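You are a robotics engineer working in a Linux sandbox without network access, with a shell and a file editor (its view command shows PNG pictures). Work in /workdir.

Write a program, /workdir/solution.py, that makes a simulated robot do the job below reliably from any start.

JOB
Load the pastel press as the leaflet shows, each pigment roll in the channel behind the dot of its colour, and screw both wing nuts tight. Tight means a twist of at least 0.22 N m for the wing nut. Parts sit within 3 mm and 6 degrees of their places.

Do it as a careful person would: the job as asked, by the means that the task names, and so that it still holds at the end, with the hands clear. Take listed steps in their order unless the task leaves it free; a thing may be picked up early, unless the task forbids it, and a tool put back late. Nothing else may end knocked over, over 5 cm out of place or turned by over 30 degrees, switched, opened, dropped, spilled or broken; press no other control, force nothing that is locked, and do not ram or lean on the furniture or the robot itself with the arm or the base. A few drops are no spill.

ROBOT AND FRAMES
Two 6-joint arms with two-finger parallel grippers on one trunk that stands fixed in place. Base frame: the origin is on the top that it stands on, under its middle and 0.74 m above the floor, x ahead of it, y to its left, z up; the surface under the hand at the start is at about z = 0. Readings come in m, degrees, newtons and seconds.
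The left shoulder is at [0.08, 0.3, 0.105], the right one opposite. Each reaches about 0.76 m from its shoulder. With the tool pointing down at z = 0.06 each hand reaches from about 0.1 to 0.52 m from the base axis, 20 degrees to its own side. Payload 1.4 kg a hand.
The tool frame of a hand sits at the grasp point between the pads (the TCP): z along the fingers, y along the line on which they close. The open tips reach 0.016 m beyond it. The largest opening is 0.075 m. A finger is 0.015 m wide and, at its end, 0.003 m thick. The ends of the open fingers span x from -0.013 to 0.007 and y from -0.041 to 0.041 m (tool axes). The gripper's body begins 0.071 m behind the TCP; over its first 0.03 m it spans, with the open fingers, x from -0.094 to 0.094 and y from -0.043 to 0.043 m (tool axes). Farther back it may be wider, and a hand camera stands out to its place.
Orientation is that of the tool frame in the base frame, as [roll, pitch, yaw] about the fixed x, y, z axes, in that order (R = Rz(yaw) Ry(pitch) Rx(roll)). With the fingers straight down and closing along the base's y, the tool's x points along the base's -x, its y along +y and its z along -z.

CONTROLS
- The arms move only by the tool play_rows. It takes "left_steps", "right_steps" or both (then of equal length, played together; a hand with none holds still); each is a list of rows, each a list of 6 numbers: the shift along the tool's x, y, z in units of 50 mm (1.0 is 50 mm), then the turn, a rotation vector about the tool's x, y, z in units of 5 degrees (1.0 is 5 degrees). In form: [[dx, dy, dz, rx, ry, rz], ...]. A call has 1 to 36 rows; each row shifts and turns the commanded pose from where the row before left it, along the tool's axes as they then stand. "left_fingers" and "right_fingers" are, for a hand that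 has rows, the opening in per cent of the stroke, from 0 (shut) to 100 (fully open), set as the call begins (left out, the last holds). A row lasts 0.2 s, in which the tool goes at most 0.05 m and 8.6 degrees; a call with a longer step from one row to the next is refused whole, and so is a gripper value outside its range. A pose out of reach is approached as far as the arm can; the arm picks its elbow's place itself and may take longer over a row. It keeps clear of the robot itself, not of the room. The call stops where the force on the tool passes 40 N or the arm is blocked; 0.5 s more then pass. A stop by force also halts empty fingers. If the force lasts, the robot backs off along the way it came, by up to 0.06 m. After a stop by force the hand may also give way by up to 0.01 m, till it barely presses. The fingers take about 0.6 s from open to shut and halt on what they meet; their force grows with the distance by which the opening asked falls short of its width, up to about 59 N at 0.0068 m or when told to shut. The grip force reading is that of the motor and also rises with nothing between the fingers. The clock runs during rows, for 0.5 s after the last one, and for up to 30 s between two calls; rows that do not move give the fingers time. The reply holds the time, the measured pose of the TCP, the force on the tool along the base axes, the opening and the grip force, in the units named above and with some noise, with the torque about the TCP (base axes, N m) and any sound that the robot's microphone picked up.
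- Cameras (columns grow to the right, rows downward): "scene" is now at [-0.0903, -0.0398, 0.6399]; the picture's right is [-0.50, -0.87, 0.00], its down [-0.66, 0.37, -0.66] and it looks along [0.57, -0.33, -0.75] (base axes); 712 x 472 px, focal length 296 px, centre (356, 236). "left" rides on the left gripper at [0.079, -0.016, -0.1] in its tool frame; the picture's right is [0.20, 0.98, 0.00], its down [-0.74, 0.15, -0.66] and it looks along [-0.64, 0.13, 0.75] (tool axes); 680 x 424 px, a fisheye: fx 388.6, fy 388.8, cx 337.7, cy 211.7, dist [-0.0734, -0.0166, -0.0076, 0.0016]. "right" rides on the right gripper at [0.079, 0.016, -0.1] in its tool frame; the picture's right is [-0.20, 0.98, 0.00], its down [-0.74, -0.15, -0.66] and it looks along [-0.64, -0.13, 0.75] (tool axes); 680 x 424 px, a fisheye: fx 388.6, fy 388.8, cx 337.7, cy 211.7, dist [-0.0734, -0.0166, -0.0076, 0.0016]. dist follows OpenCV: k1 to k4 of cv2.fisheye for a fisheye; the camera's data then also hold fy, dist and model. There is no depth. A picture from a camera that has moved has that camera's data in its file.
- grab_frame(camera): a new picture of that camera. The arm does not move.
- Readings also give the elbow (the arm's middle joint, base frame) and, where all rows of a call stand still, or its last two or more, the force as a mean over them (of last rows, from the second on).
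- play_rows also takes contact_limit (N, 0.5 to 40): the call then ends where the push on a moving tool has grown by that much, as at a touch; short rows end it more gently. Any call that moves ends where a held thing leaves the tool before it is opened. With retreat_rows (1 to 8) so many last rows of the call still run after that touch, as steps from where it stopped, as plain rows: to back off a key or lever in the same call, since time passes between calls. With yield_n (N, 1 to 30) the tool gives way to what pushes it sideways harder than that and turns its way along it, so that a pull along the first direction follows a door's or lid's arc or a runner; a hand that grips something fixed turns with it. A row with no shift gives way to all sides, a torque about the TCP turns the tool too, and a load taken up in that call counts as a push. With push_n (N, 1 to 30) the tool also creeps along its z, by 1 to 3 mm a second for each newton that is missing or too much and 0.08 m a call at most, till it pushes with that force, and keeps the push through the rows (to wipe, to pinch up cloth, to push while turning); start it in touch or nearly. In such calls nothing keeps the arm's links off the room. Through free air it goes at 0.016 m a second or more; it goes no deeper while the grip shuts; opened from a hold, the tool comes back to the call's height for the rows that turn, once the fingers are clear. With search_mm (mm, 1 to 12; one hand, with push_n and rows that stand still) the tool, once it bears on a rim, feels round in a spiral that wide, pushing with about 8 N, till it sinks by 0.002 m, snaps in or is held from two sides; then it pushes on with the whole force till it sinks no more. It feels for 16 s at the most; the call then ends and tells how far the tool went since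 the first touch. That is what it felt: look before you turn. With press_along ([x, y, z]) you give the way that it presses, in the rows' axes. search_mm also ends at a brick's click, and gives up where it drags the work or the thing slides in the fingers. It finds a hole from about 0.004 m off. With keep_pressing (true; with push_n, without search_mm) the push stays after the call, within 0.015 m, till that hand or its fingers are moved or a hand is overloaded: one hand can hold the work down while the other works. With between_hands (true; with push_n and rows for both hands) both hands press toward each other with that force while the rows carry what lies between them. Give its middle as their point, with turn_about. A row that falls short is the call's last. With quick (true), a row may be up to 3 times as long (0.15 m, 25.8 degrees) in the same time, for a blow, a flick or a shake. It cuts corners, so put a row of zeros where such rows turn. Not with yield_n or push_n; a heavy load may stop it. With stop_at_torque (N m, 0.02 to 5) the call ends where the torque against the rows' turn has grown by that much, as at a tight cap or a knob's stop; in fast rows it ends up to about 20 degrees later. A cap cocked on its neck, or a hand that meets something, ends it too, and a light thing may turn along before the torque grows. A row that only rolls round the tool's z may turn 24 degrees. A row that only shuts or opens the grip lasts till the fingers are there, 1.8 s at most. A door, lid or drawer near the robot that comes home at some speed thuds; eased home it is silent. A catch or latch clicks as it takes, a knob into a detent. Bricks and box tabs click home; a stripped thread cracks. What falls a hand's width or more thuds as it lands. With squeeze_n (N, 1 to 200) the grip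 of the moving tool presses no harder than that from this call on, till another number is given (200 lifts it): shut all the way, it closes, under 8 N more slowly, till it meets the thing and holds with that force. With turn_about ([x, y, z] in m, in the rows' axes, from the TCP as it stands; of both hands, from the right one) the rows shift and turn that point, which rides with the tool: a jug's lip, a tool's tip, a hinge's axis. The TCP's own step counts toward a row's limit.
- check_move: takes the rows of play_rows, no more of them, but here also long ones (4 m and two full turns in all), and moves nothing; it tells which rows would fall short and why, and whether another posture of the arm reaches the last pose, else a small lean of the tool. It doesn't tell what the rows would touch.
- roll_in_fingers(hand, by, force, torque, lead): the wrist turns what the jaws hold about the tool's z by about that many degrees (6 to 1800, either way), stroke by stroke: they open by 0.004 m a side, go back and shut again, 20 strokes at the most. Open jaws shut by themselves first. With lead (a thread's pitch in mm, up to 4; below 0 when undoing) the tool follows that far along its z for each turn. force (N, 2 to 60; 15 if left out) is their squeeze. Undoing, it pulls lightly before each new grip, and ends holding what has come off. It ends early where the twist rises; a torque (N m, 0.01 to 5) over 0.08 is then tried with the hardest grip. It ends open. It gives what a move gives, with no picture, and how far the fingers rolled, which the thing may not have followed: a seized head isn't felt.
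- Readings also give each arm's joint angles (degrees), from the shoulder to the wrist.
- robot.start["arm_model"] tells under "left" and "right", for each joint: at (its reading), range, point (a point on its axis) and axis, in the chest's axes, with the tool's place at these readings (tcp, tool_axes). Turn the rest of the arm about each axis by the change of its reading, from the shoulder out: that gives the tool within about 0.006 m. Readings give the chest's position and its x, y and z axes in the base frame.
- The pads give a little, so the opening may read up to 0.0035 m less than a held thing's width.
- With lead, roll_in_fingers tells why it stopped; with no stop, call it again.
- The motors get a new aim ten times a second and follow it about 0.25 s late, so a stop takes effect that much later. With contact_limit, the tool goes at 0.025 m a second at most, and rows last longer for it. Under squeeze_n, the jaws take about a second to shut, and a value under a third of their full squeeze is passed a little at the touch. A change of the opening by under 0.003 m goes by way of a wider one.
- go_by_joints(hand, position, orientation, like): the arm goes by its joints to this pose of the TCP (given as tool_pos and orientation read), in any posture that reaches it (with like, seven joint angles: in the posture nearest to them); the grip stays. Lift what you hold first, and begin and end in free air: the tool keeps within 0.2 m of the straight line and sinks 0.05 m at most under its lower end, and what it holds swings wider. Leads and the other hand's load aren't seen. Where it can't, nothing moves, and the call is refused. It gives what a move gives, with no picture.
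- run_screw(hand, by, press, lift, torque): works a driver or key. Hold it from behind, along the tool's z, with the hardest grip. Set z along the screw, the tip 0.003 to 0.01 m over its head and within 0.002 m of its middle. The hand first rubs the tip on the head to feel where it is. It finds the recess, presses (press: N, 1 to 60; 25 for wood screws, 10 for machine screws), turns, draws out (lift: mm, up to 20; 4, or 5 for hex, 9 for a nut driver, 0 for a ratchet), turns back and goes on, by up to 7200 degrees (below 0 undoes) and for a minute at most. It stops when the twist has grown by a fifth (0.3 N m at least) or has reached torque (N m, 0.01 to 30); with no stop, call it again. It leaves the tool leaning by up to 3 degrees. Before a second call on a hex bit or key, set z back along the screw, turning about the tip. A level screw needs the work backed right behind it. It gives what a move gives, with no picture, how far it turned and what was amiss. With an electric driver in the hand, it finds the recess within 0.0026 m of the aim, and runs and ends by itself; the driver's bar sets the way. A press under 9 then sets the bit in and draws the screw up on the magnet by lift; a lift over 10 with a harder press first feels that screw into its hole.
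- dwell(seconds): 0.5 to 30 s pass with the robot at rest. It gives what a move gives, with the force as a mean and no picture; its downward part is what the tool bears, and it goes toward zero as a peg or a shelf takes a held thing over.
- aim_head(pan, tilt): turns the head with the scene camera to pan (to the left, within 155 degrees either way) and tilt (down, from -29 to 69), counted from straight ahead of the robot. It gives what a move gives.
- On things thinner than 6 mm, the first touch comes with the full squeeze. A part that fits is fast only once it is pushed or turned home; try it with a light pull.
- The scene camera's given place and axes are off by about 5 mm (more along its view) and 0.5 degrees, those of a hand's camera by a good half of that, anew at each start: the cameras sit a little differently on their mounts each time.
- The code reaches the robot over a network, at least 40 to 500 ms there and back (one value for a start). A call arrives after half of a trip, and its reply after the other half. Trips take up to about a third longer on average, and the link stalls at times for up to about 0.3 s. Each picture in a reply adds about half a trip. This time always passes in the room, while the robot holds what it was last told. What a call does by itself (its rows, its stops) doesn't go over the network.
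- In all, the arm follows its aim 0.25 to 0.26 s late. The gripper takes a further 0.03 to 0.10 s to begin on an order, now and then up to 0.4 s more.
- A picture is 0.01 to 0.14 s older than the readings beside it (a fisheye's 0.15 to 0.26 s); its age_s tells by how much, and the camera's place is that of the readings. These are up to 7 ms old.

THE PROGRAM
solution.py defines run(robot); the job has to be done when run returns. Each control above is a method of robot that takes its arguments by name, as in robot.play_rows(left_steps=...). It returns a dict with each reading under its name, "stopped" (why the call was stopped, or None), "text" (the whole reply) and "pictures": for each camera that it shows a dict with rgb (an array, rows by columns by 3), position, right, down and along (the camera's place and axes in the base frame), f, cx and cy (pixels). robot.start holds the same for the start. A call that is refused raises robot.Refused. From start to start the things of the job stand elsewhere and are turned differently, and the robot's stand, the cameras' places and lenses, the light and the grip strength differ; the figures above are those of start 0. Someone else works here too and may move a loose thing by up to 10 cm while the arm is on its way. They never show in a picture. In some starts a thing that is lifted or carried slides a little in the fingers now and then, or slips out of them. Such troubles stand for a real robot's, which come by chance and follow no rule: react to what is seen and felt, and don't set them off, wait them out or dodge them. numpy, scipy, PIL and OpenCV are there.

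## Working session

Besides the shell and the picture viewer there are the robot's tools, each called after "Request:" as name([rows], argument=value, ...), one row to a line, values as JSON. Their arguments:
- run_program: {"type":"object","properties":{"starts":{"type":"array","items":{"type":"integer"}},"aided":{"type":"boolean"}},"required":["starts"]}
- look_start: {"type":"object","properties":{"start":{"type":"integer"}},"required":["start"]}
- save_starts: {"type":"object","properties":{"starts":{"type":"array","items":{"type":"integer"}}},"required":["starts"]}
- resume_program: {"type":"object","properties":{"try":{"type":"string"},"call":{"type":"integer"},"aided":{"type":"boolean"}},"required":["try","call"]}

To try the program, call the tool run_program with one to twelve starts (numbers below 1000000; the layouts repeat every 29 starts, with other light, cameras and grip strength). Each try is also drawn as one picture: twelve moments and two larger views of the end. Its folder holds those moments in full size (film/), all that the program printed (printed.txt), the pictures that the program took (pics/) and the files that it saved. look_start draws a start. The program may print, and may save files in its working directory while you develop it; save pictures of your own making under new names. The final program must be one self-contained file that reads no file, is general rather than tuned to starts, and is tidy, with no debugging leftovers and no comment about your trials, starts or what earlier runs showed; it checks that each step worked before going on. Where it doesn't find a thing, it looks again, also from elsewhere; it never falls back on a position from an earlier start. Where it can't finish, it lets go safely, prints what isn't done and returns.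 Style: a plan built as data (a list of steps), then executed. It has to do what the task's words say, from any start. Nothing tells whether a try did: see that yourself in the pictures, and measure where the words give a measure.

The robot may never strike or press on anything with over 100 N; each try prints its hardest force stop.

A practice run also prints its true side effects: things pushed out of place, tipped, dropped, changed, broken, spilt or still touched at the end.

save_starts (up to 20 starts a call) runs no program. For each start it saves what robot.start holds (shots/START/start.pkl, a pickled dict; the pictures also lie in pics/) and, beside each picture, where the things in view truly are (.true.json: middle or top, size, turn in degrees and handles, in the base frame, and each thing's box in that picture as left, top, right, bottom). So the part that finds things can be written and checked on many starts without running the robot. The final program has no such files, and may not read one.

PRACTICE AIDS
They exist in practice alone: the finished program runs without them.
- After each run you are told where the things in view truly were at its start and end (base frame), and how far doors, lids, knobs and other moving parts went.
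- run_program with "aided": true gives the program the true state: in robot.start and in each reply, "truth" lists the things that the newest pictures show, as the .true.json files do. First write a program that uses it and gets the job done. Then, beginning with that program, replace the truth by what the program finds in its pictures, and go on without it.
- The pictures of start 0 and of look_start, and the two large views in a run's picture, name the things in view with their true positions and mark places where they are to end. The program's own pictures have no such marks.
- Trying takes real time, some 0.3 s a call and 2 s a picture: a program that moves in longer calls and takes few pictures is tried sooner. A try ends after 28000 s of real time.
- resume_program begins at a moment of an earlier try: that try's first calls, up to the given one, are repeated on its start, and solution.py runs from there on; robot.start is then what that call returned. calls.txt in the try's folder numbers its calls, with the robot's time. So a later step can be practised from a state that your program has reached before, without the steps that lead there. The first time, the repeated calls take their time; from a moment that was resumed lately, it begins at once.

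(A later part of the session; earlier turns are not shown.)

```bash
cd /workdir; cat src/37_parts.py src/70_moulds.py
```

```text
# --------------------------------------------------------------------------------------- parts

def colour_masks(view, press):
    """Which pixels have the colour of which part, with the grey board taken as neutral."""
    red, green, blue = log_colours(view, 1.0)
    ratios = np.dstack([red - green, green - blue, blue])
    board = view.project(apply(press, grid(np.arange(-360, 361, 20), np.arange(-140, 141, 20), 10) * MM))
    board = board[view.shows(board)]
    grey = np.median(view.sample(board, ratios), 0) if len(board) > 30 else np.array([0, 0, 5.1])
    red, yellow, light = np.moveaxis(ratios - np.clip(grey, (-0.15, -0.15, 4.7), (0.15, 0.15, 5.3)), 2, 0)
    white = (light > 0.2) & (yellow < 0.15) & (light > np.percentile(light[~view.hidden], 99.7) - 0.16)
    return {"red": red > 0.55, "blue": (yellow < -0.3) & (red < -0.2), "yellow": (yellow > 0.7) & (light + yellow > -0.9),
            "brass": (yellow > 0.36) & (red < 0.6 * yellow), "white": white, "ground": (light > -0.25) & ~white,
            "steel": (np.abs(red - 0.03) < 0.09) & (np.abs(yellow - 0.04) < 0.11) & (light < -0.18) & (light > -1.1)}


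def patches(view, mask, room, radius, area):
    """Where a ball of that radius would rest to make one of a mask's patches that is about as large as `area`."""
    mask = cv2.morphologyEx((mask & ~view.hidden).astype(np.uint8), cv2.MORPH_CLOSE, np.ones((5, 5), np.uint8))
    _, _, stats, centres = cv2.connectedComponentsWithStats(mask)
    found = []
    for floor in (0, BOARD_TOP, 18 * MM, BED_TOP, BED_TOP + LOWER_HEIGHT, NUT_SEAT):
        points = view.on_plane(centres[1:], floor + radius)
        ranges = np.linalg.norm(points - view.pose[:3, 3], axis=1)
        sizes = stats[1:, cv2.CC_STAT_AREA] * (ranges / view.focal[0]) ** 2 / area
        found += [point for point in points[(ranges < 0.42) & (sizes > 0.3) & (sizes < 2.2)]
                  if abs(room.gap(np.array([(*point, radius)]))) < 5 * MM]
    return found


def tumbled(place):
    return tilt_of(place) > 14 * DEG


def tips_down(lean, clearance):
    """A leaning tool astride the origin, with its fingertips `clearance` above it."""
    R = pointing(0, lean)
    return pose(R, (-(R @ (0, 0, 11 * MM))[0], 0, clearance - (FINGER[:3] * MM @ R[2]).min()))


class Jaws(NamedTuple):
    """How far the fingers open for a grip, what they read once they hold, and their squeeze in N."""
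    opening: float
    width: float
    squeeze: float


class Part:
    """A loose part of the press: its look, its box in mm, and its place in the press's axes.

    A part that was not where it was expected counts as upset: it may lie in some odd way.
    """

    def __init__(self, name, shape, colour, low, high, mass):
        self.name, self.shape, self.colour, self.mass = name, shape, colour, mass
        self.low, self.high = np.array(low, float), np.array(high, float)
        self.middle = (self.low + self.high) / 2 * MM
        self.spot, self.fitted, self.upset = None, False, False

    def search(self, view, masks, room):
        """The fits of this part wherever the view shows something like it."""
        fits = [search_edges(view, self.shape, place, doubt, 600, 3) for place, doubt in self.guesses(view, masks, room)]
        fits = [fit_edges(view, self.shape, fit.place if tumbled(fit.place) else levelled(fit.place),
                          self.doubt(fit.place), fit.place, (3, 2, 2)) for fit in fits]
        return [fit for fit in fits if self.shows_in(fit) and self.coloured(view, masks, fit.place)]

    def doubt(self, place):
        """How far from that place the part is looked for."""
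        return spread([5, 5, 5], [8, 8, 8]) if tumbled(place) else self.LYING

    def settled(self, place, eye, room):
        return place

    def coloured(self, view, masks, place):
        """Whether the view has the part's colour at enough of the points that must have it."""
        pixels = view.project(apply(place, self.core))
        return view.sample(pixels, masks[self.colour].astype(np.float32))[view.shows(pixels)].sum() >= 4

    def shows_in(self, fit, hemmed_in=False):
        """Whether a fit is good enough; less is asked where fingers or a mould cover much of the part."""
        return fit.share > (0.3 if hemmed_in else self.LEAST_SHARE) and fit.count > self.LEAST_COUNT

    def balls(self):
        radius = (self.high - self.low).min() / 2
        corners = zip(self.low + radius, self.high - radius)
        centres = grid(*(np.linspace(a, b, 1 + int(np.ceil((b - a) / (2 * radius)))) for a, b in corners))
        return np.column_stack([centres, np.full(len(centres), radius)]) * MM


class Hook(NamedTuple):
    """A point at the top of a mould by which a fingertip can move it, and the side from which the tip comes."""

    kind: str
    point: tuple
    out: tuple = (0, 0, 1)


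class Mould(Part):
    LYING, HELD = spread([8, 8, 4], [3, 2.5, 5]), spread([2.5, 1, 2.5], [2, 3, 1])
    LEAST_SHARE, LEAST_COUNT = 0.5, 50
    JAWS = Jaws(OPEN, 57.8 * MM, 200)

    def __init__(self, name, shape, colour, height, seat, mass, channels_up):
        super().__init__(name, shape, colour, (-83, -29, 0), (83, 29, height / MM), mass)
        self.height, self.seat = height, seat
        self.hooks = []
        for end in (-1, 1):
            self.hooks += [Hook("hole", (end * STUD_X, 0, height)), Hook("wall", (end * 83 * MM, 0, height), (end, 0, 0))]
            for side in (-1, 1):
                self.hooks += [Hook("wall", (end * x * MM, side * 29 * MM, height), (0, side, 0)) for x in (20, 60)]
                self.hooks += [Hook("channel", (end * CHANNEL_PITCH, side * 18 * MM, height))] * channels_up
        self.core = grid((-58, -52, 52, 58), (-18, 0, 18), height / MM) * MM

    def guesses(self, view, masks, room):
        """Where the view shows an oblong of the mould's colour with board or table round it."""
        image = cv2.GaussianBlur(np.dstack([masks[self.colour], masks["ground"]]).astype(np.float32), (0, 0), 1.5)
        along, across, top = (-70, -52, -17, 17, 52, 70), (-14, 14), self.height / MM + 7
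        inner, outer = (np.vstack([grid(along, (-29 - way, 29 + way), top), grid((-83 - way, 83 + way), across, top)])
                        for way in (-9, 11))

        def merit(places):
            (a, a_shows), (b, b_shows) = (sample_at(view, image, points, places) for points in (inner, outer))
            return (a_shows * (a[..., 0] - 0.5 + b_shows * a[..., 0] * (b[..., 1] - b[..., 0]))).mean(1)
        middle = view.on_plane(view.centre - (0, 90), top * MM)[:2]
        places = best_places(merit, 3, (0.016, 0.016, 7.5 * DEG), (*middle - 0.3, 0), (*middle + 0.3, np.pi))
        good = merit(np.array([(*place[:2, 3], yaw_of(place)) for place in places])) > (0.1 if self.upset else 0.4)
        places = [raised(place, 7 * MM) for place, ok in zip(places, good) if ok]
        found = [(place, spread([6, 6, 4], [4, 3, 3])) for place in places]
        for place in places * self.upset:
            for nearer, pitch in grid((0.06, 0.16), (-18, 0, 18), 0)[:, :2]:
                propped = shift(*nearer * (view.pose - place)[:3, 3]) @ place @ pose(about_y(pitch * DEG))
                found.append((propped, spread([8, 8, 8], [12, 8, 6])))
        return found


class Roll(Part):
    LYING, HELD = spread([5, 5, 6], [6, 0.01, 10]), spread([2.5, 0.3, 2.5], [2, 0.01, 2])
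    LEAST_SHARE, LEAST_COUNT = 0.55, 15
    JAWS = Jaws(58 * MM, 44.4 * MM, 10)

    def __init__(self, colour):
        super().__init__(colour + " roll", partial(roll_outline, colour), colour, (-8, -22.5, -8), (8, 22.5, 8), 0.015)
        self.core = grid(0, (-17, -8, 0, 8, 17), 0) * MM

    def guesses(self, view, masks, room):
        points = patches(view, masks[self.colour], room, ROLL_RADIUS, 2 * ROLL_RADIUS * ROLL_LENGTH)
        return [(flat_pose(*point[:2], yaw, point[2]), spread([4, 4, 6], [12 if self.upset else 4, 0.01, 15]))
                for point in points for yaw in np.arange(4) * np.pi / 4]

    def doubt(self, place):
        return self.LYING

    def settled(self, place, eye, room):
        """A roll that seems to hover is farther along the line of sight than it looks."""
        ray, hover = place[:3, 3] - eye, room.gap(np.array([(*place[:3, 3], ROLL_RADIUS)]), (self.name,))
        return shift(*ray * 0.65 * hover / -ray[2]) @ place if -3 * MM < hover < 9 * MM else place


class Nut(Part):
    LYING, HELD = spread([5, 5, 4], [1, 1, 10]), spread([1.5, 0.3, 1.5], [1, 2, 2])
    LEAST_SHARE, LEAST_COUNT = 0.65, 20
    JAWS, BY_WING_ENDS = Jaws(40 * MM, 16.5 * MM, 200), Jaws(56 * MM, 39.5 * MM, 15)

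    def __init__(self, name):
        super().__init__(name, nut_outline, "brass", (-20.5, -9, 0), (20.5, 9, 25), 0.02)
        self.core = np.vstack([grid((-15, 15), 0, (14, 19)), grid((-7, 7), 0, 7)]) * MM

    def guesses(self, view, masks, room):
        standing = [(about_z(k * np.pi / 4), spread([4, 4, 3], [1, 1, 15])) for k in range(4)]
        fallen = [(about_z(k * np.pi / 5) @ about_x(100 * DEG), spread([3, 3, 3], [14, 14, 14])) for k in range(10)]
        return [(pose(R, point) @ shift(z=-10 * MM), doubt) for R, doubt in standing + fallen * self.upset
                for point in patches(view, masks[self.colour], room, 10 * MM, 500 * MM ** 2)]


# -------------------------------------------------------------------------------------- moulds

SHUT_TIP = np.vstack([FINGER, FINGER * (1, -1, 1)])[[0, 2, 3, 5, 6, 8, 9, 11]] * MM
MOULD_RIM = np.pad(np.vstack([grid(np.linspace(-83, 83, 12), (-29, 29), 4), grid((-83, 83), (-10, 10), 4)]) * MM, ((0, 0), (0, 1)))
PULL_STEP = 10 * MM
WALL_DEPTH = 11 * MM                                    # a fingertip that pushes is this far below the mould's top
HOOK_PRESS = {"hole": 6.5, "channel": 3.0, "wall": 0}   # N
PECKS = np.array([(0, 0), (0, 0), (1.4, 0), (-1.4, 0), (0, 1.4), (0, -1.4), (2.6, 0), (-2.6, 0)]) * MM   # where a stud is felt for


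def facing_out(hand, place):
    """A part's place, turned end for end if that makes its x axis point away from the arm's foot."""
    return place @ flat_pose(0, 0, np.pi * (np.cos(yaw_of(place) - hand.bearing(place[:3, 3])) < 0))


def mould_grasps(job, mould):
    """The tool poses, in the mould's axes, with which the arm can set it on the studs; the best first."""
    hand, grasps = job.hand, []
    seat = facing_out(hand, raised(job.press(), mould.seat))
    for along, lean in grid((-30, -15, 0), np.arange(5, 50, 5), 0)[:, :2]:
        grasp = shift(along * MM) @ tips_down(lean * DEG, 3.5 * MM)
        if all(hand.gap(raised(seat, rise) @ grasp, OPEN, LEAFLET + (mould.name,)) > 0
               for rise in (0, STUD_TOP + 18 * MM - mould.seat)):
            grasps.append((abs(lean - 27) + abs(along + 15) / 3, len(grasps), grasp))
    return [grasp for _, _, grasp in sorted(grasps)]


def grasp_for(job, mould, place, grasps, ignore=LEAFLET):
    """The first of the grasps that the arm can take, and lift from, with the mould at that place."""
    hand, place = job.hand, facing_out(job.hand, place)
    for grasp in grasps:
        further = shift(*about_z(hand.bearing(place[:3, 3])) @ (6 * MM, 0, 45 * MM))
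        if hand.reach(further @ place @ grasp) is not None and hand.gap(place @ grasp, OPEN, ignore + (mould.name,)) > 0:
            return grasp


def end_pinch(job, mould, place, least_gap, give_way):
    """The firmest grip on the near end of a mould at that place, if the leaflet may have to give way that far."""
    hand, place = job.hand, facing_out(job.hand, place)
    further = shift(*about_z(hand.bearing(place[:3, 3])) @ (3 * MM, 0, 15 * MM))
    for inward, depth in ((25, 13), (12, 10), (7, 7)):
        for askew in np.array([0, -11, 11, -22, 22]) * DEG:
            astride = flat_pose((inward - 83 + 29 * abs(np.tan(askew))) * MM, 0, askew, mould.height - depth * MM)
            grasps = [astride @ tips_down(lean, 0) for lean in np.arange(30, 58, 2.5) * DEG]
            if hand.reach(further @ place @ grasps[-1]) is not None:
                grasp = next(grasp for grasp in grasps if hand.reach(further @ place @ grasp) is not None)
                if (hand.grasp_gap(place @ grasp, OPEN, LEAFLET + (mould.name,)) > least_gap
                        and hand.gap(place @ grasp, OPEN, (mould.name,)) > -give_way):
                    return grasp


def handy_place(job, mould, pinch, grasps):
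    """A free place on the board where a pinched mould can be set down and then grasped properly."""
    hand, options = job.hand, []
    for point in apply(job.press(), grid(np.arange(-340, 341, 20), np.arange(-120, 121, 20), BOARD_TOP / MM) * MM):
        out = np.linalg.norm(point[:2] - hand.arm.foot)
        for turn in np.arange(-45, 46, 15) * DEG if 0.4 < out < 0.66 else ():
            place = flat_pose(*point[:2], hand.bearing(point) + turn, BOARD_TOP)
            room = job.room.gap(moved_balls(place, MOULD_RIM), ("table", "board", mould.name))
            way = np.linalg.norm(point - job.place(mould)[:3, 3])
            if room > 10 * MM:
                options.append((min(room, 25 * MM) - 0.05 * way - 0.01 * abs(turn) - 0.2 * max(0, out - 0.58), len(options), place))
    for ignore in ((), LEAFLET):
        for _, _, place in sorted(options, reverse=True):
            if (hand.gap(raised(place, 2 * MM) @ pinch, OPEN, ignore + (mould.name,)) > 0
                    and surely(hand, place, lambda near: grasp_for(job, mould, near, grasps[::2], ignore))):
                return place
    raise Trouble(f"there is no room for the {mould.name}")


def surely(hand, place, grip_at):
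    """Whether there is a grip also if the mould comes to lie a little farther out and turned."""
    out = shift(*about_z(hand.bearing(place[:3, 3])) @ (10 * MM, 0, 0))
    near_by = [out @ place @ flat_pose(0, 0, turn) for turn in (-7 * DEG, 7 * DEG)]
    return all(grip_at(near) is not None for near in (*near_by, place))


def carry_closer(job, mould, pinch, grasps):
    """Take a mould by its near end, where the fingers turn it square, and set it down within easy reach."""
    square = pose(about_z(-wrap(yaw_of(pinch), np.pi)) @ pinch[:3, :3], pinch[:3, 3] * (1, 0, 1))
    hand, place = job.hand, handy_place(job, mould, square, grasps)
    make_way(job, [job.place(mould) @ pinch, place @ square])
    DEV(job, None, "carry plan", lean=180 - tilt_of(pinch) / DEG, at=pinch[:3, 3] / MM, askew=wrap(yaw_of(pinch), np.pi) / DEG, to=place[:2, 3])
    pick(job, mould, lambda lying: lying @ pinch, (40 * MM, 20 * MM), mould.JAWS)
    job.hold(mould, inverse(square))
    hand.go(raised(place @ square, 35 * MM), margin=25 * MM)
    DEV(job, hand.look(), "carried", [(mould.shape, job.place(mould))])
    hand.move(raised(place @ square, -2 * MM), 4 * MM, free=False)
    let_go(job, OPEN)
    job.note(mould, place)


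@cache
def tip_section(lean, roll, height):
    """The lowest corner of the shut fingers, and the level cut through them that far above it."""
    corners = SHUT_TIP @ pointing(0, lean, roll).T
    lowest = corners[corners[:, 2].argmin()]
    heights = corners[:, 2] - lowest[2] - height
    low, high = np.nonzero((heights[:, None] < 0) & (heights > 0))
    return lowest, corners[low] + (corners[high] - corners[low]) * (heights[low] / (heights[low] - heights[high]))[:, None]


def hook_pose(hand, place, hook, axes, clear=0.0):
    """The shut fingers at a hook of a mould, or that far clear of it; `axes`: turn from the bearing, lean and roll."""
    point, out = apply(place, hook.point), place[:3, :3] @ hook.out
    heading = hand.bearing(point) + axes[0]
    if hook.kind == "wall":
        tip, section = tip_section(*axes[1:].round(3), WALL_DEPTH)
        clear += max(0, *(tip - section) @ about_z(-heading) @ out)
        point = point - WALL_DEPTH * UP
    else:
        section = tip_section(*axes[1:].round(3), 2.5 * MM)[1]
        tip = np.append(cv2.minEnclosingCircle((section[:, :2] / MM).astype(np.float32))[0], section[0, 2] / MM) * MM
    return pose(pointing(heading, *axes[1:]), point + clear * out - about_z(heading) @ tip)


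def hook_axes(hand, place, hook, options):
    """Of some ways of holding the tool at a hook, the best for being plain and having room."""
    strains, best = np.abs(options - (0, 35 * DEG, 0)) @ (0.3, 2, 0.4) / DEG, (-np.inf, None)
    for strain, axes in zip(np.sort(strains), options[np.argsort(strains)]):
        if 28 - strain < best[0]:
            break
        room = hand.grasp_gap(hook_pose(hand, place, hook, axes, 7 * MM), 0, LEAFLET) / MM
        if room > 8 and 2 * min(room, 14) - strain > best[0]:
            best = (2 * min(room, 14) - strain, axes)
    return best[1]


def slip_risk(hand, place, hook, axes, way):
    """How likely the fingertip is to slide off as it draws that way; None if it cannot draw that way at all."""
    if hook.kind == "wall":
        return 0 if (place[:3, :3] @ hook.out) @ about_z(way)[:, 0] < -np.cos(25 * DEG) else None
    shallow = max(0, (axes[1] + 0.16 * abs(axes[2])) / DEG - 54)
    sideways = abs(wrap(way + np.pi - hand.bearing(apply(place, hook.point)) - axes[0])) / DEG
    return 0.2 + shallow / 8 + max(0, sideways - 35) / 15 if hook.kind == "hole" else shallow / 25


def dragged(place, point, direction):
    """Where a mould gets to as a point of it is drawn one step that way."""
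    lever, step = place[:3, :3] @ (*point[:2], 0), about_z(direction) @ (PULL_STEP, 0, 0)
    turn = cross(lever, step)[2] / (lever @ lever + (51 * MM) ** 2)
    return flat_pose(*(place[:3, 3] + lever + step)[:2], yaw_of(place) + turn, place[2, 3]) @ shift(-point[0], -point[1])


def awkwardness(hand, place):
    """How far out a mould lies, with what its lying crosswise costs in reach."""
    crosswise = abs(np.sin(yaw_of(place) - hand.bearing(place[:3, 3])))
    return np.linalg.norm(place[:2, 3] - hand.arm.foot) + 0.12 * crosswise ** 2


def plan_pull(job, mould, give_way):
    """Search for a way of drawing a mould to where it can be grasped, or at least nearer.

    A push on a wall may prepare a pull by a hole. Gives the first hook to use, and for each of its steps
    the place of the mould and the axes of the tool.
    """
    hand, to_press, lying = job.hand, inverse(job.press()), job.place(mould)
    on_table = lying[2, 3] < 3 * MM and tilt_of(lying) < 3 * DEG
    start = flat_pose(*lying[:2, 3], yaw_of(lying), 0 if on_table else BOARD_TOP)
    floor = ("table", mould.name) + (() if on_table else ("board",))
    least_gap = min(10 * MM, job.room.gap(moved_balls(start, MOULD_RIM), floor) - MM)

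    def overhang(place, hook):
        loaded = [np.zeros(3)] + [hook.point] * (hook.kind != "wall")
        return 0 if on_table else max(-15 * MM, *(beyond_board(apply(to_press @ place, point)) for point in loaded))

    def slides(place, hook):
        return job.room.gap(moved_balls(place, MOULD_RIM), floor) > least_gap and overhang(place, hook) <= overhang(start, hook) + MM

    def grip_at(place):
        return end_pinch(job, mould, place, 5 * MM, give_way)
    ways = grid(np.arange(-30, 31, 15), np.arange(30, 76, 5), (0, -20, 20, -35, 35, -50, 50, -65, 65, -80, 80)) * DEG
    changes, order = grid((0, -5, 5), (0, -2.5, 2.5), (0, -8, 8)) * DEG, count()
    queue, best, seen = [], (awkwardness(hand, start) - 15 * MM, None, None), set()

    def offer(cost, place, *rest):
        heappush(queue, (cost + awkwardness(hand, place), next(order), cost, place, *rest))

    def offer_hooks(cost, place, hooks, earlier):
        for hook in hooks:
            for side in (-1, 1):
                offer(cost, place, hook, None, ways[side * ways[:, 2] >= 0], (), earlier)
    offer_hooks(0, start, mould.hooks, None)
    while queue and len(seen) < 3000:
        _, _, cost, place, hook, direction, options, steps, earlier = heappop(queue)
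        grain = 8 if steps else 16
        cell = (hook, grain, options[:, 2].mean() > 0, *np.rint(np.append(place[:2, 3] / MM, yaw_of(place) / DEG) / grain))
        if cell in seen:
            continue
        seen.add(cell)
        job.room.put(mould.name, place, mould.low, mould.high)
        axes = hook_axes(hand, place, hook, options) if slides(place, hook) else None
        if axes is None:
            continue
        steps = (*steps, (place, axes))
        if len(steps) > 2 and surely(hand, place, grip_at):
            best = (0, *(earlier or (hook, steps)))
            break
        best = min(best, (awkwardness(hand, place) + cost / 10, *(earlier or (hook, steps))), key=lambda option: option[0])
        if hook.kind == "wall" and len(steps) > 2:
            holes = [other for other in mould.hooks if other.kind == "hole"]
            nearest = min(holes, key=lambda hole: np.linalg.norm(apply(place, hole.point)[:2] - hand.arm.foot))
            offer_hooks(cost + PULL_STEP, place, [nearest], (hook, steps))
        for way in np.arange(0, 360, 22.5) * DEG if direction is None else direction + np.array([0, -22.5, 22.5]) * DEG:
            risk = slip_risk(hand, place, hook, axes, way)
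            if risk is not None:
                spent = cost + PULL_STEP * (0.3 + 0.1 * (way != direction) + risk)
                offer(spent, dragged(place, hook.point, way), hook, way, axes + changes, steps, earlier)
    job.furnish()
    if best[1] is None:
        raise Trouble(f"the {mould.name} is out of the arm's reach")
    DEV(job, None, "pull plan", seen=len(seen), solved=best[0] == 0, kind=best[1].kind, hook=np.divide(best[1].point, MM), axes=best[2][0][1] / DEG, steps=len(best[2]))
    return best[1:]


def pull_closer(job, mould, give_way):
    """Draw or push a mould a little way with a fingertip; a long pull would work the tip out of a hole."""
    hand = job.hand

    def ready(place):
        return hook_pose(hand, place, hook, steps[0][1], 8 * MM)
    for heights in ((40 * MM,), (24 * MM, 10 * MM)):
        hook, steps = plan_pull(job, mould, give_way)
        steps = steps[:6 if hook.kind == "hole" else 10]
        make_way(job, [hook_pose(hand, place, hook, axes) for place, axes in steps[::2]])
        close_in(job, mould, ready, heights, 0)
    points = np.array([apply(place, hook.point) for place, _ in steps])
    seen_at = shift(*apply(job.place(mould), hook.point) - points[0])
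    poses = [hook_pose(hand, seen_at @ place, hook, axes) for place, axes in steps]
    tip, press = apply(inverse(poses[0]) @ seen_at, points[0]), HOOK_PRESS[hook.kind]
    hand.arrive(ready(seen_at @ steps[0][0]), 0.8 * MM, tip)
    DEV(job, None, "over hole", miss=hand.miss(ready(seen_at @ steps[0][0]), tip))
    hand.move(poses[0], 2 * MM, free=False)
    if press:
        hand.bear(press * UP, tip)
        ahead = unit(poses[0][:3, 2] * (1, 1, 0))
        hand.run([hand.arm.solve(shift(*depth * MM * ahead) @ poses[0])[0] for depth in (1, 2, 3, 4)], free=False)
    DEV(job, hand.look(), "hooked", [(mould.shape, job.place(mould))], miss=hand.miss(poses[0], tip), F=hand.force())
    path = []
    for before, after, way in zip(poses, poses[1:], unit(np.diff(points, axis=0) * (1, 1, 0))):
        for part in (1 / 3, 2 / 3, 1):
            q = hand.arm.solve(between(before, after, part))[0]
            drag = 0.6 * (press + 7 * mould.mass) * min(1, (len(path) + 1) / 5)
            path.append(q + hand.give(q, drag * way, tip))
    job.note(mould, steps[-1][0])
    hand.run(path, free=False)
    DEV(job, hand.look(), "pulled", [(mould.shape, job.place(mould))], way=(points[-1] - points[0]) / MM, miss=hand.miss(poses[-1], tip), F=hand.force())
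    let_go(job, 0)


def holes_off(job, mould, height):
    """How far each of a mould's holes is from its stud's axis at that height."""
    holes = grid((-STUD_X, STUD_X), 0, 0)
    return apply(inverse(facing_out(job.hand, job.press())) @ facing_out(job.hand, job.place(mould)), holes) - holes - height * UP


def is_seated(job, mould):
    return np.abs(holes_off(job, mould, mould.seat)).max() < 4 * MM


def within_grasp(job, mould):
    """Pull and carry a mould till it can be grasped as the press needs; gives that grasp."""
    grasps = mould_grasps(job, mould)
    for give_way in (25 + 6 * np.arange(12)) * MM:
        job.note(mould, facing_out(job.hand, job.place(mould)))
        for ignore in ((), LEAFLET):
            grasp = grasp_for(job, mould, job.place(mould), grasps, ignore)
            if grasp is not None:
                return grasp
        pinch = end_pinch(job, mould, job.place(mould), 2 * MM, give_way)
        if pinch is None:
            pull_closer(job, mould, give_way)
        else:
            carry_closer(job, mould, pinch, grasps)
        locate(job, mould)
    raise Trouble(f"the {mould.name} cannot be brought within grasp")


def fit_mould(job, mould):
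    """Pick up a mould and lower it over the studs."""
    locate(job, mould)
    if not is_seated(job, mould):
        grasp = within_grasp(job, mould)
        make_way(job, [job.place(mould) @ grasp])
        pick(job, mould, lambda place: place @ grasp, (45 * MM, 22 * MM), mould.JAWS)
        set_on_studs(job, mould)
    job.note(mould, raised(job.press(), mould.seat))
    mould.fitted = True


def set_on_studs(job, mould):
    hand, as_picked = job.hand, job.held

    def at(height, aside=(0, 0)):
        return facing_out(hand, job.press()) @ shift(*aside, height) @ inverse(job.held)

    def measure(view):
        check_hold(job, view)
        if tilt_of(inverse(as_picked) @ job.held) > 5.5 * DEG:
            raise Trouble(f"the {mould.name} has turned in the fingers")
    measure(hand.look())
    beside = max((at(STUD_TOP + 18 * MM, (0, y)) for y in (-55 * MM, 55 * MM)), key=hand.gap)
    if hand.gap(beside) > 8 * MM:
        hand.go(beside, margin=15 * MM)
        measure(job.look())
    hand.go(at(STUD_TOP + 12 * MM), margin=15 * MM)
    measure(job.look())
    for aside in PECKS:
        for _ in range(3):
            hand.arrive(at(STUD_TOP + 3.5 * MM, aside), 0.6 * MM, job.held[:3, 3])
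            measure(job.look())
            DEV(job, None, "over studs", off=holes_off(job, mould, STUD_TOP) / MM)
            if np.abs(holes_off(job, mould, STUD_TOP)[:, :2] - aside).max() < 0.9 * MM:
                break
        hand.move(at(STUD_TOP - 14 * MM, aside), 2 * MM, free=False)
        DEV(job, None, "threading", off=holes_off(job, mould, STUD_TOP) / MM, F=hand.force())
        if holes_off(job, mould, STUD_TOP)[:, 2].max() < -6 * MM:
            break
        hand.move(at(STUD_TOP + 8 * MM), 3 * MM, free=False)
    else:
        raise Trouble(f"the {mould.name} does not go onto the studs")
    hand.move(at(mould.seat - 4 * MM), 3 * MM, free=False)
    DEV(job, None, "down", off=holes_off(job, mould, mould.seat) / MM, F=hand.force())
    let_go(job, OPEN, 45 * MM)
    job.note(mould, raised(job.press(), mould.seat))
    if not job.track(mould, job.look(), spread([2, 2, 4], [2, 2, 2])):
        raise Trouble(f"the {mould.name} does not show in the press")
    DEV(job, None, "seated", off=holes_off(job, mould, mould.seat) / MM)
    if not is_seated(job, mould):
        raise Trouble(f"the {mould.name} has not gone all the way down")
```

```bash
cd /workdir; cat dev/lab.py dev/dv.py dev/ed.py dev/pulls.py; cat src/75_rolls.py
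```

```text
"""dev harness: call counting, logging, checkpoints"""
import dv
from dv import *
import time,re
RUN=os.path.basename(os.getcwd()); START=int(re.search(r'start(\d+)',RUN).group(1)) if 'start' in RUN else -1
LOG=open('log.txt','a',buffering=1) if START>=0 else sys.stdout
def log(*a): print(*a,file=LOG)
class Spy:
    def __init__(s,robot,n=0): s.r=robot; s.n=n; s.start=robot.start; s.Refused=robot.Refused; s.truth={}; s.note(robot.start)
    def note(s,r):
        for t in r.get('truth') or []: s.truth.setdefault(t['name'],[])
        names={t['name'] for t in r.get('truth') or []}
        for n in names: s.truth[n]=[t for t in r['truth'] if t['name']==n]
    def __getattr__(s,k):
        if k.startswith('__') or k=='r': raise AttributeError(k)
        f=getattr(s.r,k)
        def g(**kw):
            s.n+=1; r=f(**kw); s.note(r)
            if r.get('stopped'): log('   STOP',s.n,r['stopped'])
            for l in r.get('text','').split('\n'):
                if k!='grab_frame' and l and not re.match(r'(time_s|left|right|chest|head|stops so|stopped in)',l): log('   text',s.n,l)
            return r
        return g
    def __getstate__(s): return {}
def save(name,robot,*things):
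    os.makedirs('/workdir/ck',exist_ok=True); pickle.dump((robot.n,robot.truth,things),open(f'/workdir/ck/{START}_{name}.pkl','wb')); log('CHECKPOINT',name,robot.n)
def restore(name,robot):
    n,truth,things=pickle.load(open(f'/workdir/ck/{START}_{name}.pkl','rb')); spy=Spy(robot,n); spy.truth={**truth,**spy.truth}
    for t in things:
        if hasattr(t,'robot'): t.robot=spy
        if getattr(t,'hand',None): t.hand.robot=spy
    return (spy,*things)
def shot(robot,view,items,tag=''):
    os.makedirs('dbg',exist_ok=True); cv2.imwrite(f'dbg/{robot.n:04d}{tag}.jpg',draw(view,items,k=2,full=True,gamma=.8),[1,80])
def keep(robot,view,**kw):
    os.makedirs('views',exist_ok=True); d={k:v for k,v in view.__dict__.items() if k not in('channels','edge_distances')}; pickle.dump((d,kw),open(f'views/{robot.n:04d}.pkl','wb'))
def load_view(f):
    d,kw=pickle.load(open(f,'rb')); v=View(dict(rgb=d['rgb'],right=[1,0,0],down=[0,1,0],along=[0,0,1],position=[0,0,0],f=1,cx=0,cy=0)); v.__dict__.update(d); return v,kw
def true_place(t,dz): return flat_pose(*t['centre'][:2],t['yaw']*DEG,t['centre'][2]-dz)
NAMES={'lower mould':'lower mould','upper mould':'steel-backed upper mould','red roll':'red pigment roll','blue roll':'blue pigment roll','yellow roll':'yellow pigment roll','first wing nut':'wing nut','second wing nut':'wing nut'}
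def _dev(job,view,tag,items=(),**kw):
    if tag=='TROUBLE':
        import traceback; kw['why']=kw['why'][:130]+' @ '+'>'.join(f.name for f in traceback.extract_tb(sys.exc_info()[2])[1:])
    r=job.robot; f=kw.pop('fit',None); part=kw.pop('part',None)
    for k in ('by','miss','now','spot'):
        if k in kw: kw[k]=np.r_[kw[k][:3]/MM,kw[k][3:]/DEG]
    if part is not None and 'press work board' in r.truth and NAMES[part.name] in r.truth:
        b=r.truth['press work board'][0]; C=job.press()@inverse(flat_pose(*b['centre'][:2],b['yaw']*DEG)); c=apply(f.place,part.middle)
        kw['true']=min([(apply(C,t['centre'])-c)/MM for t in r.truth[NAMES[part.name]]],key=np.linalg.norm)
    log(r.n,tag,*([f'share {f.share:.2f} n {f.count}'] if f else []),*[f'{k}='+(np.array2string(np.asarray(v,float),precision=1 if k in('by','miss','now','spot','true','F','off') else 3,separator=' ').replace('\n','') if not isinstance(v,str) else v) for k,v in kw.items()])
    if view is not None:
        shot(r,view,items,tag.replace(' ','_')); keep(r,view,tag=tag,truth=r.truth,press=job.press() if job.hand else None,leaflet=job.leaflet,items=[p for _,p in items])
dv.DEV=_dev
def status(hand,T,tag=''):
    log(tag,hand.robot.n,'miss',hand.miss(T,(0,0,0),np.r_[[1/MM]*3,[1/DEG]*3]),'F',hand.force(),hand.torque(),'load',round(hand.load,3),'open',hand.opening())
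def truth_place(job,name,k=0,t=None):
    """true place (underside origin) in the calibrated frame"""
    T=job.robot.truth; b=T['press work board'][0]; B=flat_pose(*b['centre'][:2],b['yaw']*DEG)
    t=t or (T[name][k] if name in T else [t for t in truth_of(START%29) if t['name']==name][k])
    return job.press()@inverse(B)@true_place(t,t['size'][2]/2)
def block(v,place,h): v.blocks.append((place,np.array([-.0845,-.0305,-.0015]),np.array([.0845,.0305,h+.0015])))
def find(job,shape,T,D,tag='',draws=1500,v=None):
    v=v or job.hand.look(); f=search_edges(v,shape,T,D,draws); _dev(job,v,tag,[(shape,f.place)],fit=f,moved=six(inverse(T)@f.place).round(1)); return f.place

def guarded(f):
    def run(robot):
        try: f(robot)
        except Exception as e:
            import traceback; log(traceback.format_exc()); print('FAILED',type(e).__name__,e)
    return run
def steps(robot,first=0,last=99,ck=None,extra={}):
    if first or ck: robot,job=restore(ck or f's{first}',robot)
    else: job=Job(Spy(robot))
    t0=time.process_time()
    for i,step in enumerate(plan(job)):
        if not first<=i<=last: continue
        if i in extra: carry_out(job,'extra',extra[i])
        if i>=5: save(f's{i}',job.robot,job)
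        log('STEP',i,step[0],'cpu',round(time.process_time()-t0))
        if not carry_out(job,*step): print('NOT DONE',i,step[0]); return
    if last<99: save(f's{last+1}',job.robot,job)
    print('done, cpu',round(time.process_time()-t0)); return job


def drop_nut(job,k=0,lean=-35,height=.03):
    """test only: let a nut fall over"""
    nut,hand=job.nuts[k],job.hand; locate(job,nut)
    if tilt_of(job.place(nut))<.5:
        spot=free_spot(job,nut); _,g=clearest_grasp(job,nut,[tips_down(35*DEG,2*MM)])
        pick(job,nut,lambda p:levelled(p)@g,(45*MM,22*MM),nut.JAWS)
        hand.go(pose(pointing(hand.bearing(spot)+1.3,lean*DEG),(*spot,.03+height))); job.release(); hand.grip(.05,4); let_go(job,.05); job.note(nut,flat_pose(*spot,0,.01))
def nut_test(job):
    for h in (.02,.05,.08):
        drop_nut(job,0,-35,h); nut=job.nuts[0]
        for _ in range(4):
            locate(job,nut); log('NUT tilt',round(tilt_of(job.place(nut))/DEG),[t['centre'] for t in job.robot.truth['wing nut']])
            if tilt_of(job.place(nut))<40*DEG: break
            stand_up(job,nut)
"""dev helpers"""
import sys,glob,pickle,json,os
sys.path.insert(0,'/workdir/dev')
from crop import crop,tile
def source(): return ''.join(open(f).read() for f in sorted(glob.glob('/workdir/src/*.py')))
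exec(compile(source(),'/workdir/dev/_all.py','exec'))
open('/workdir/dev/_all.py','w').write(source())
def DEV(*a,**k): pass
np.set_printoptions(suppress=True,linewidth=200,precision=2)
def draw(view,items,k=2,margin=15,gamma=.7,full=False,text=None):
    im=cv2.resize((255*(view.rgb[...,::-1]/255.)**gamma).astype(np.uint8),None,fx=k,fy=k,interpolation=cv2.INTER_CUBIC); A=[]
    for (shape,place),col in zip(items,[(255,0,255),(0,255,0),(0,128,255),(255,255,0)]*5):
        _,uv,_,_=seen_edges(view,shape,place); A.append(uv)
        for u in uv: cv2.circle(im,tuple(((u+.5)*k).astype(int)),1,col,-1)
    uv=np.vstack(A) if A else []
    if not full and len(uv):
        lo=(np.clip(uv.min(0)-margin,0,[view.width,view.height])*k).astype(int); hi=(np.clip(uv.max(0)+margin,0,[view.width,view.height])*k).astype(int)
        im=im[lo[1]:hi[1],lo[0]:hi[0]].copy()
    if text: cv2.putText(im,text,(3,13),0,0.45,(0,255,255),1)
    return im
def start_of(s): return pickle.load(open(f'/workdir/shots/{s}/start.pkl','rb'))
def truth_of(s):
    T={}
    for c in ['scene','left','right']:
        for t in json.load(open(f'/workdir/shots/{s}/pics/000_{c}.true.json'))['things']: T[(t['name'],tuple(t['centre']))]=t
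    return list(T.values())
def six(T): u=untwist(T); return np.r_[u[:3]/MM,u[3:]/DEG]
def sub(f,a,b,n=1):
    f='/workdir/src/'+f if not f.startswith('/') else f
    s=open(f).read(); assert s.count(a)>=1,(f,a); assert n==0 or s.count(a)==1,('many',f,a); open(f,'w').write(s.replace(a,b))
from lab import *
def mock(s):
    st=start_of(s); T=truth_of(s); b=[t for t in T if t['name']=='press work board']
    b=b[0] if b else dict(centre=[.45,-.257,.011],yaw=135)
    class R: start=st; n=0; truth={}
    job=Job(R); press=flat_pose(*b['centre'][:2],b['yaw']*DEG); job.hand=Hand(R,'left' if press[1,3]>0 else 'right',job.room,press)
    k=0
    for t in T:
        P=flat_pose(*t['centre'][:2],t['yaw']*DEG,t['centre'][2])
        if t['name']=='leaflet': job.leaflet=job.first_leaflet=inverse(press)@flat_pose(*t['centre'][:2],t['yaw']*DEG)@shift(0,-.0965)
        for p in job.parts:
            if NAMES[p.name]==t['name'] and p.spot is None: p.spot=inverse(press)@P@shift(*-p.middle); break
    job.furnish(); return job
if __name__=='__main__':
  dv.DEV=lambda *a,**k:None
  ims=[]
  for s in eval(sys.argv[1]):
    job=mock(s); hand=job.hand; foot=hand.arm.foot; im=np.full((470,470,3),255,np.uint8); k=520; c=apply(job.press(),(-.05,.08,0))
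    def px(p): return (int(235-(p[1]-c[1])*k),int(235-(p[0]-c[0])*k))
    def box(P,a,b,col,w=1): cv2.polylines(im,[np.array([px(p) for p in apply(P,[(-a,-b,0),(a,-b,0),(a,b,0),(-a,b,0)])])],True,col,w,cv2.LINE_AA)
    for r in (.5,.6,.7): cv2.circle(im,px(foot),int(r*k),(200,200,200),1)
    box(job.press(),.38,.15,(0,0,0)); box(job.press()@shift(0,-.006),.111,.061,(0,0,0)); line=f'{s:2d}'; box(job.press()@job.leaflet@shift(0,.0965),.21,.0965,(255,0,0)); cv2.circle(im,px(foot),int(.042*k),(0,0,0),1)
    NL=lambda:[x for x in job.room.boxes if x not in LEAFLET]
    for m,col in ((job.lower,(0,160,0)),(job.upper,(160,0,160))):
        t0=time.time(); G=mould_grasps(job,m); box(job.place(m),.083,.029,col,2); line+=f' | {m.name[:1].upper()}:'
        for n in range(9):
            job.note(m,facing_out(hand,job.place(m))); g=grasp_for(job,m,job.place(m),G,()); g=grasp_for(job,m,job.place(m),G) if g is None else g
            if g is not None: line+=f" grasp sh{hand.gap(job.place(m)@g,OPEN,NL())/MM:.0f}"; break
            try:
                gw=(25+6*n)*MM; p=end_pinch(job,m,job.place(m),.002,gw)
                if p is not None:
                    line+=f" pinch L{180-tilt_of(p)/DEG:.0f} sh{hand.gap(job.place(m)@p,OPEN,NL())/MM:.0f}"; place=handy_place(job,m,p,G); job.note(m,place); box(place,.083,.029,(0,140,255)); continue
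                hook,st=plan_pull(job,m,gw); N=len(st)-1; st=st[:6 if hook.kind=='hole' else 10]; axes=st[0][1]; place=st[-1][0]; sh=min(hand.gap(hook_pose(hand,p,hook,a),0,NL()) for p,a in st)
            except Trouble as e: line+=' '+str(e); break
            line+=f" {hook.kind[0].upper()}{N}({','.join(str(round(x)) for x in axes/DEG)})sh{sh/MM:.0f}"; job.note(m,place); box(place,.083,.029,col); cv2.polylines(im,[np.array([px(apply(p,hook.point)) for p,_ in st])],False,(0,0,255),1,cv2.LINE_AA)
        line+=f' [{time.time()-t0:.0f}s]'; job.note(m,raised(job.press(),m.seat))
        for r,x in zip(job.rolls,(-1,0,1)): job.note(r,job.press()@shift(x*CHANNEL_PITCH,0,.042))
    print(line,flush=True); cv2.putText(im,str(s),(5,20),0,.7,(0,0,0),2); ims.append(im)
  cv2.imwrite(sys.argv[2],tile(ims,1900))
# --------------------------------------------------------------------------------------- rolls

ROLL_GRASPS = [pose(pointing(0, lean * DEG)) @ shift(z=-back * MM)
               for back in (12.5, 17) for lean in (15, 5, 25, -5, 35, -15, 45)]


def read_dots(job):
    """Tell from the dots on the bed which channel takes which colour."""
    channels = np.array([-1, 0, 1]) * CHANNEL_PITCH
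    for turn in np.array([0, 25, -25]) * DEG:
        view = look_at(job, apply(job.press(), (0, DOT_Y, BED_TOP)), 0.22, turn)
        if view is None:
            continue
        pixels = view.project(apply(job.press(), grid(channels, DOT_Y, BED_TOP)))
        red, green, blue = (view.sample(pixels, image).ravel() for image in log_colours(view, 1.5))
        tints = {"red": red - green, "yellow": green - blue, "blue": blue - red}
        job.channels = {colour: channels[tint.argmax()] for colour, tint in tints.items()}
        DEV(job, None, "dots", **tints)
        if view.shows(pixels).all() and len(set(job.channels.values())) == 3 and all(
                tint.max() - np.median(tint) > 0.15 for tint in tints.values()):
            return
    raise Trouble("the dots on the bed do not show")


def channel_of(job, roll):
    """Where a roll belongs."""
    return facing_out(job.hand, job.press() @ shift(job.channels[roll.colour], 0, job.upper.seat))


def lies_in_channel(job, roll):
    ends = apply(inverse(channel_of(job, roll)) @ job.place(roll), grid(0, (-0.02, 0.02), 0))
    DEV(job, None, "in channel", off=ends / MM)
    return np.abs(np.abs(ends) - (0, 0.02, 0)).max() < 3.5 * MM


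def lay_roll(job):
    """Of the rolls still to go, take the one with most room round it and lay it in its channel."""
    hand, waiting = job.hand, [roll for roll in job.rolls if not roll.fitted]
    for roll in waiting:
        if roll.spot is None:
            locate(job, roll)
    roll = max(waiting, key=lambda roll: clearest_grasp(job, roll, ROLL_GRASPS)[0])
    locate(job, roll)
    if not lies_in_channel(job, roll):
        merit, grasp = clearest_grasp(job, roll, ROLL_GRASPS)
        free_merit, free_grasp = clearest_grasp(job, roll, ROLL_GRASPS, LEAFLET)
        if merit < min(0, free_merit - 3 * MM) and make_way(job, [job.place(roll) @ free_grasp]):
            merit, grasp = clearest_grasp(job, roll, ROLL_GRASPS)
        DEV(job, None, "grasp " + roll.name, merit=merit / MM, lean=180 - tilt_of(grasp) / DEG)
        pick(job, roll, lambda place: place @ grasp, (35 * MM, 15 * MM), roll.JAWS)
        check_hold(job, hand.look())
        set_in_channel(job, roll)
    job.note(roll, channel_of(job, roll))
    roll.fitted = True


def check_rolls(job):
    """Look at all three channels once more, and lay anew what is not in its own."""
    view = look_at(job, apply(job.press(), job.upper.seat * UP), 0.2)
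    for roll in job.rolls:
        roll.fitted = view is not None and job.track(roll, view, Roll.LYING / 4) and lies_in_channel(job, roll)
        if roll.fitted:
            job.note(roll, channel_of(job, roll))
    while not all(roll.fitted for roll in job.rolls):
        lay_roll(job)


def set_in_channel(job, roll):
    hand = job.hand

    def at(height, spin):
        return raised(channel_of(job, roll), height) @ spin @ inverse(job.held)

    def merit(spin):
        room = min(hand.grasp_gap(at(height, spin), OPEN, (roll.name,)) for height in (12 * MM, 50 * MM))
        handy = pointing(yaw_of(channel_of(job, roll)), 20 * DEG)
        return min(room, 12 * MM) - 8 * MM * np.linalg.norm(rotation_vector(handy.T @ at(0, spin)[:3, :3]))
    spin = max((pose(about_z(flip) @ about_y(turn)) for flip in (0, np.pi) for turn in np.arange(0, 360, 5) * DEG), key=merit)
    DEV(job, None, "spin", merit=merit(spin) / MM, lean=180 - tilt_of(at(0, spin)) / DEG)
    hand.go(at(50 * MM, spin), margin=15 * MM)
    check_hold(job, job.look())
    hand.move(at(18 * MM, spin), 8 * MM)
    check_hold(job, job.look())
    touch = max(0.0, job.upper.seat - apply(at(0, spin), FINGER[:3] * MM)[:, 2].min())
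    hand.arrive(at(max(touch + 4 * MM, 9 * MM), spin), 0.7 * MM, job.held[:3, 3])
    hand.move(at(touch - 5 * MM, spin), 2 * MM, free=False)
    DEV(job, None, "roll down", miss=hand.miss(at(0, spin), job.held[:3, 3]), touch=touch / MM)
    let_go(job, 60 * MM)
    job.note(roll, channel_of(job, roll))
    if not job.track(roll, job.look(), spread([3, 3, 3], [4, 0.01, 4])) or not lies_in_channel(job, roll):
        raise Trouble(f"the {roll.name} does not lie in its channel")
```

```bash
cd /workdir; ls runs | tail -40; for s in 219 222 228 231; do ls runs/035_start$s 2>/dev/null | head -20; done; grep -n "TROUBLE" runs/035_start*/log.txt | cut -c1-220
```

```text
027_start174
027_start179
027_start180
027_start183
027_start185
027_start187
027_start188
027_start189
027_start190
027_start192
027_start194
027_start198
028_start187
029_start187
030_start187
031_start187
032_start187
033_start187
034_start187
035_start203
035_start207
035_start208
035_start209
035_start212
035_start214
035_start216
035_start218
035_start219
035_start222
035_start227
035_start228
036_start209
037_start209
038_start209
039_start209
040_start208
041_start212
042_start208
042_start209
042_start212
calls.txt
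dbg
film
film.png
log.txt
pics
printed.txt
solution.py
views
calls.txt
dbg
film
film.png
log.txt
pics
printed.txt
solution.py
views
calls.txt
dbg
film
film.png
log.txt
pics
printed.txt
solution.py
views
runs/035_start203/log.txt:63:56 TROUBLE why=set the lower mould on the studs: the lower mould is not where it was seen @ fit_mould>within_grasp>pull_closer>close_in
runs/035_start208/log.txt:71:91 TROUBLE why=set the lower mould on the studs: stopped in row 8 (right hand): the held thing left the tool @ fit_mould>pick>move>run>_play>_take
runs/035_start208/log.txt:176:203 TROUBLE why=set the upper mould on the studs: the upper mould has turned in the fingers @ fit_mould>set_on_studs>measure
runs/035_start209/log.txt:45:38 TROUBLE why=set the lower mould on the studs: the lower mould is not where it was seen @ fit_mould>within_grasp>pull_closer>close_in
runs/035_start209/log.txt:47:39 TROUBLE why=recover: stopped in row 2 (right hand): the force on the tool passed its limit at 40 N (the readings are from after the stop) @ recover>let_go>run>_play>_take
runs/035_start209/log.txt:59:49 TROUBLE why=set the lower mould on the studs: stopped in row 5 (right hand): the force on the tool passed its limit at 40 N (the readings are  @ fit_mould>within_grasp>pull_closer>arrive>_
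runs/035_start209/log.txt:61:50 TROUBLE why=recover: stopped in row 14 (right hand): the force on the tool passed its limit at 40 N (the readings are from after the stop) @ recover>let_go>run>_play>_take
runs/035_start209/log.txt:72:59 TROUBLE why=set the lower mould on the studs: the lower mould is not where it was seen @ fit_mould>within_grasp>pull_closer>close_in
runs/035_start209/log.txt:84:69 TROUBLE why=set the lower mould on the studs: stopped in row 3 (right hand): the force on the tool passed its limit at 40 N (the readings are  @ fit_mould>within_grasp>pull_closer>arrive>_
runs/035_start209/log.txt:86:71 TROUBLE why=set the lower mould on the studs: stopped in row 1 (right hand): the arm was blocked @ fit_mould>locate>look_at>go>run>_play>_take
runs/035_start212/log.txt:167:164 TROUBLE why=set the upper mould on the studs: the upper mould is not where it was seen @ fit_mould>within_grasp>pull_closer>close_in
runs/035_start212/log.txt:246:269 TROUBLE why=set the upper mould on the studs: stopped in row 10 (left hand): the force on the tool passed its limit at 40 N (the readings are  @ fit_mould>within_grasp>pull_closer>run>_p
runs/035_start212/log.txt:252:274 TROUBLE why=set the upper mould on the studs: the upper mould is not where it was seen @ fit_mould>within_grasp>carry_closer>pick>close_in
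runs/035_start212/log.txt:263:283 TROUBLE why=set the upper mould on the studs: the upper mould is not where it was seen @ fit_mould>within_grasp>pull_closer>close_in
runs/035_start212/log.txt:376:437 TROUBLE why=set the upper mould on the studs: the fingers did not close on the upper mould @ fit_mould>within_grasp>carry_closer>pick
runs/035_start218/log.txt:118:146 TROUBLE why=lay the second roll: the fingers did not close on the yellow roll @ lay_roll>pick
runs/035_start218/log.txt:189:216 TROUBLE why=set the upper mould on the studs: there is no clear way for the arm @ fit_mould>within_grasp>carry_closer>pick>close_in>go>route
runs/035_start218/log.txt:192:219 TROUBLE why=set the upper mould on the studs: there is no clear way for the arm @ fit_mould>pick>close_in>go>route
runs/035_start218/log.txt:195:222 TROUBLE why=set the upper mould on the studs: there is no clear way for the arm @ fit_mould>pick>close_in>go>route
runs/035_start218/log.txt:199:225 TROUBLE why=set the upper mould on the studs: there is no clear way for the arm @ fit_mould>within_grasp>carry_closer>pick>close_in>go>route
runs/035_start218/log.txt:203:228 TROUBLE why=set the upper mould on the studs: there is no clear way for the arm @ fit_mould>within_grasp>carry_closer>pick>close_in>go>route
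runs/035_start219/log.txt:187:191 TROUBLE why=set the upper mould on the studs: the fingers did not close on the upper mould @ fit_mould>within_grasp>carry_closer>pick
runs/035_start219/log.txt:326:368 TROUBLE why=screw the near wing nut tight: the second wing nut is not where it was seen @ fit_nut>start_nut>pick>close_in
runs/035_start219/log.txt:352:400 TROUBLE why=screw the near wing nut tight: the fingers did not close on the second wing nut @ fit_nut>start_nut>pick
runs/035_start219/log.txt:354:401 TROUBLE why=recover: stopped in row 4 (left hand): the arm was blocked (arm near the robot's body) @ recover>let_go>run>_play>_take
runs/035_start219/log.txt:363:414 TROUBLE why=screw the near wing nut tight: the fingers did not close on the second wing nut @ fit_nut>start_nut>pick
runs/035_start219/log.txt:372:428 TROUBLE why=screw the near wing nut tight: the fingers did not close on the second wing nut @ fit_nut>start_nut>pick
runs/035_start219/log.txt:381:442 TROUBLE why=screw the near wing nut tight: the fingers did not close on the second wing nut @ fit_nut>start_nut>pick
runs/035_start222/log.txt:148:146 TROUBLE why=set the upper mould on the studs: the fingers did not close on the upper mould @ fit_mould>within_grasp>carry_closer>pick
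runs/035_start222/log.txt:162:176 TROUBLE why=set the upper mould on the studs: the upper mould is not where it was seen @ fit_mould>within_grasp>carry_closer>pick>close_in
runs/035_start222/log.txt:164:179 TROUBLE why=set the upper mould on the studs: stopped in row 4 (left hand): the force on the tool passed its limit at 40 N (the readings are f @ fit_mould>locate>look_at>go>run>_play>_ta
runs/035_start222/log.txt:177:209 TROUBLE why=set the upper mould on the studs: stopped in row 10 (left hand): the force on the tool passed its limit at 40 N (the readings are  @ fit_mould>within_grasp>carry_closer>pick>
runs/035_start222/log.txt:190:239 TROUBLE why=set the upper mould on the studs: stopped in row 10 (left hand): the force on the tool passed its limit at 40 N (the readings are  @ fit_mould>within_grasp>carry_closer>pick>
runs/035_start227/log.txt:53:47 TROUBLE why=set the lower mould on the studs: stopped in row 11 (left hand): the held thing left the tool @ fit_mould>set_on_studs>go>run>_play>_take
runs/035_start228/log.txt:305:349 TROUBLE why=screw the near wing nut tight: the fingers did not close on the second wing nut @ fit_nut>start_nut>pick
runs/035_start228/log.txt:314:362 TROUBLE why=screw the near wing nut tight: the fingers did not close on the second wing nut @ fit_nut>start_nut>pick
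runs/035_start228/log.txt:322:369 TROUBLE why=screw the near wing nut tight: the second wing nut is not where it was seen @ fit_nut>start_nut>pick>close_in
runs/035_start228/log.txt:331:382 TROUBLE why=screw the near wing nut tight: the fingers did not close on the second wing nut @ fit_nut>start_nut>pick
runs/035_start228/log.txt:340:395 TROUBLE why=screw the near wing nut tight: the fingers did not close on the second wing nut @ fit_nut>start_nut>pick
```

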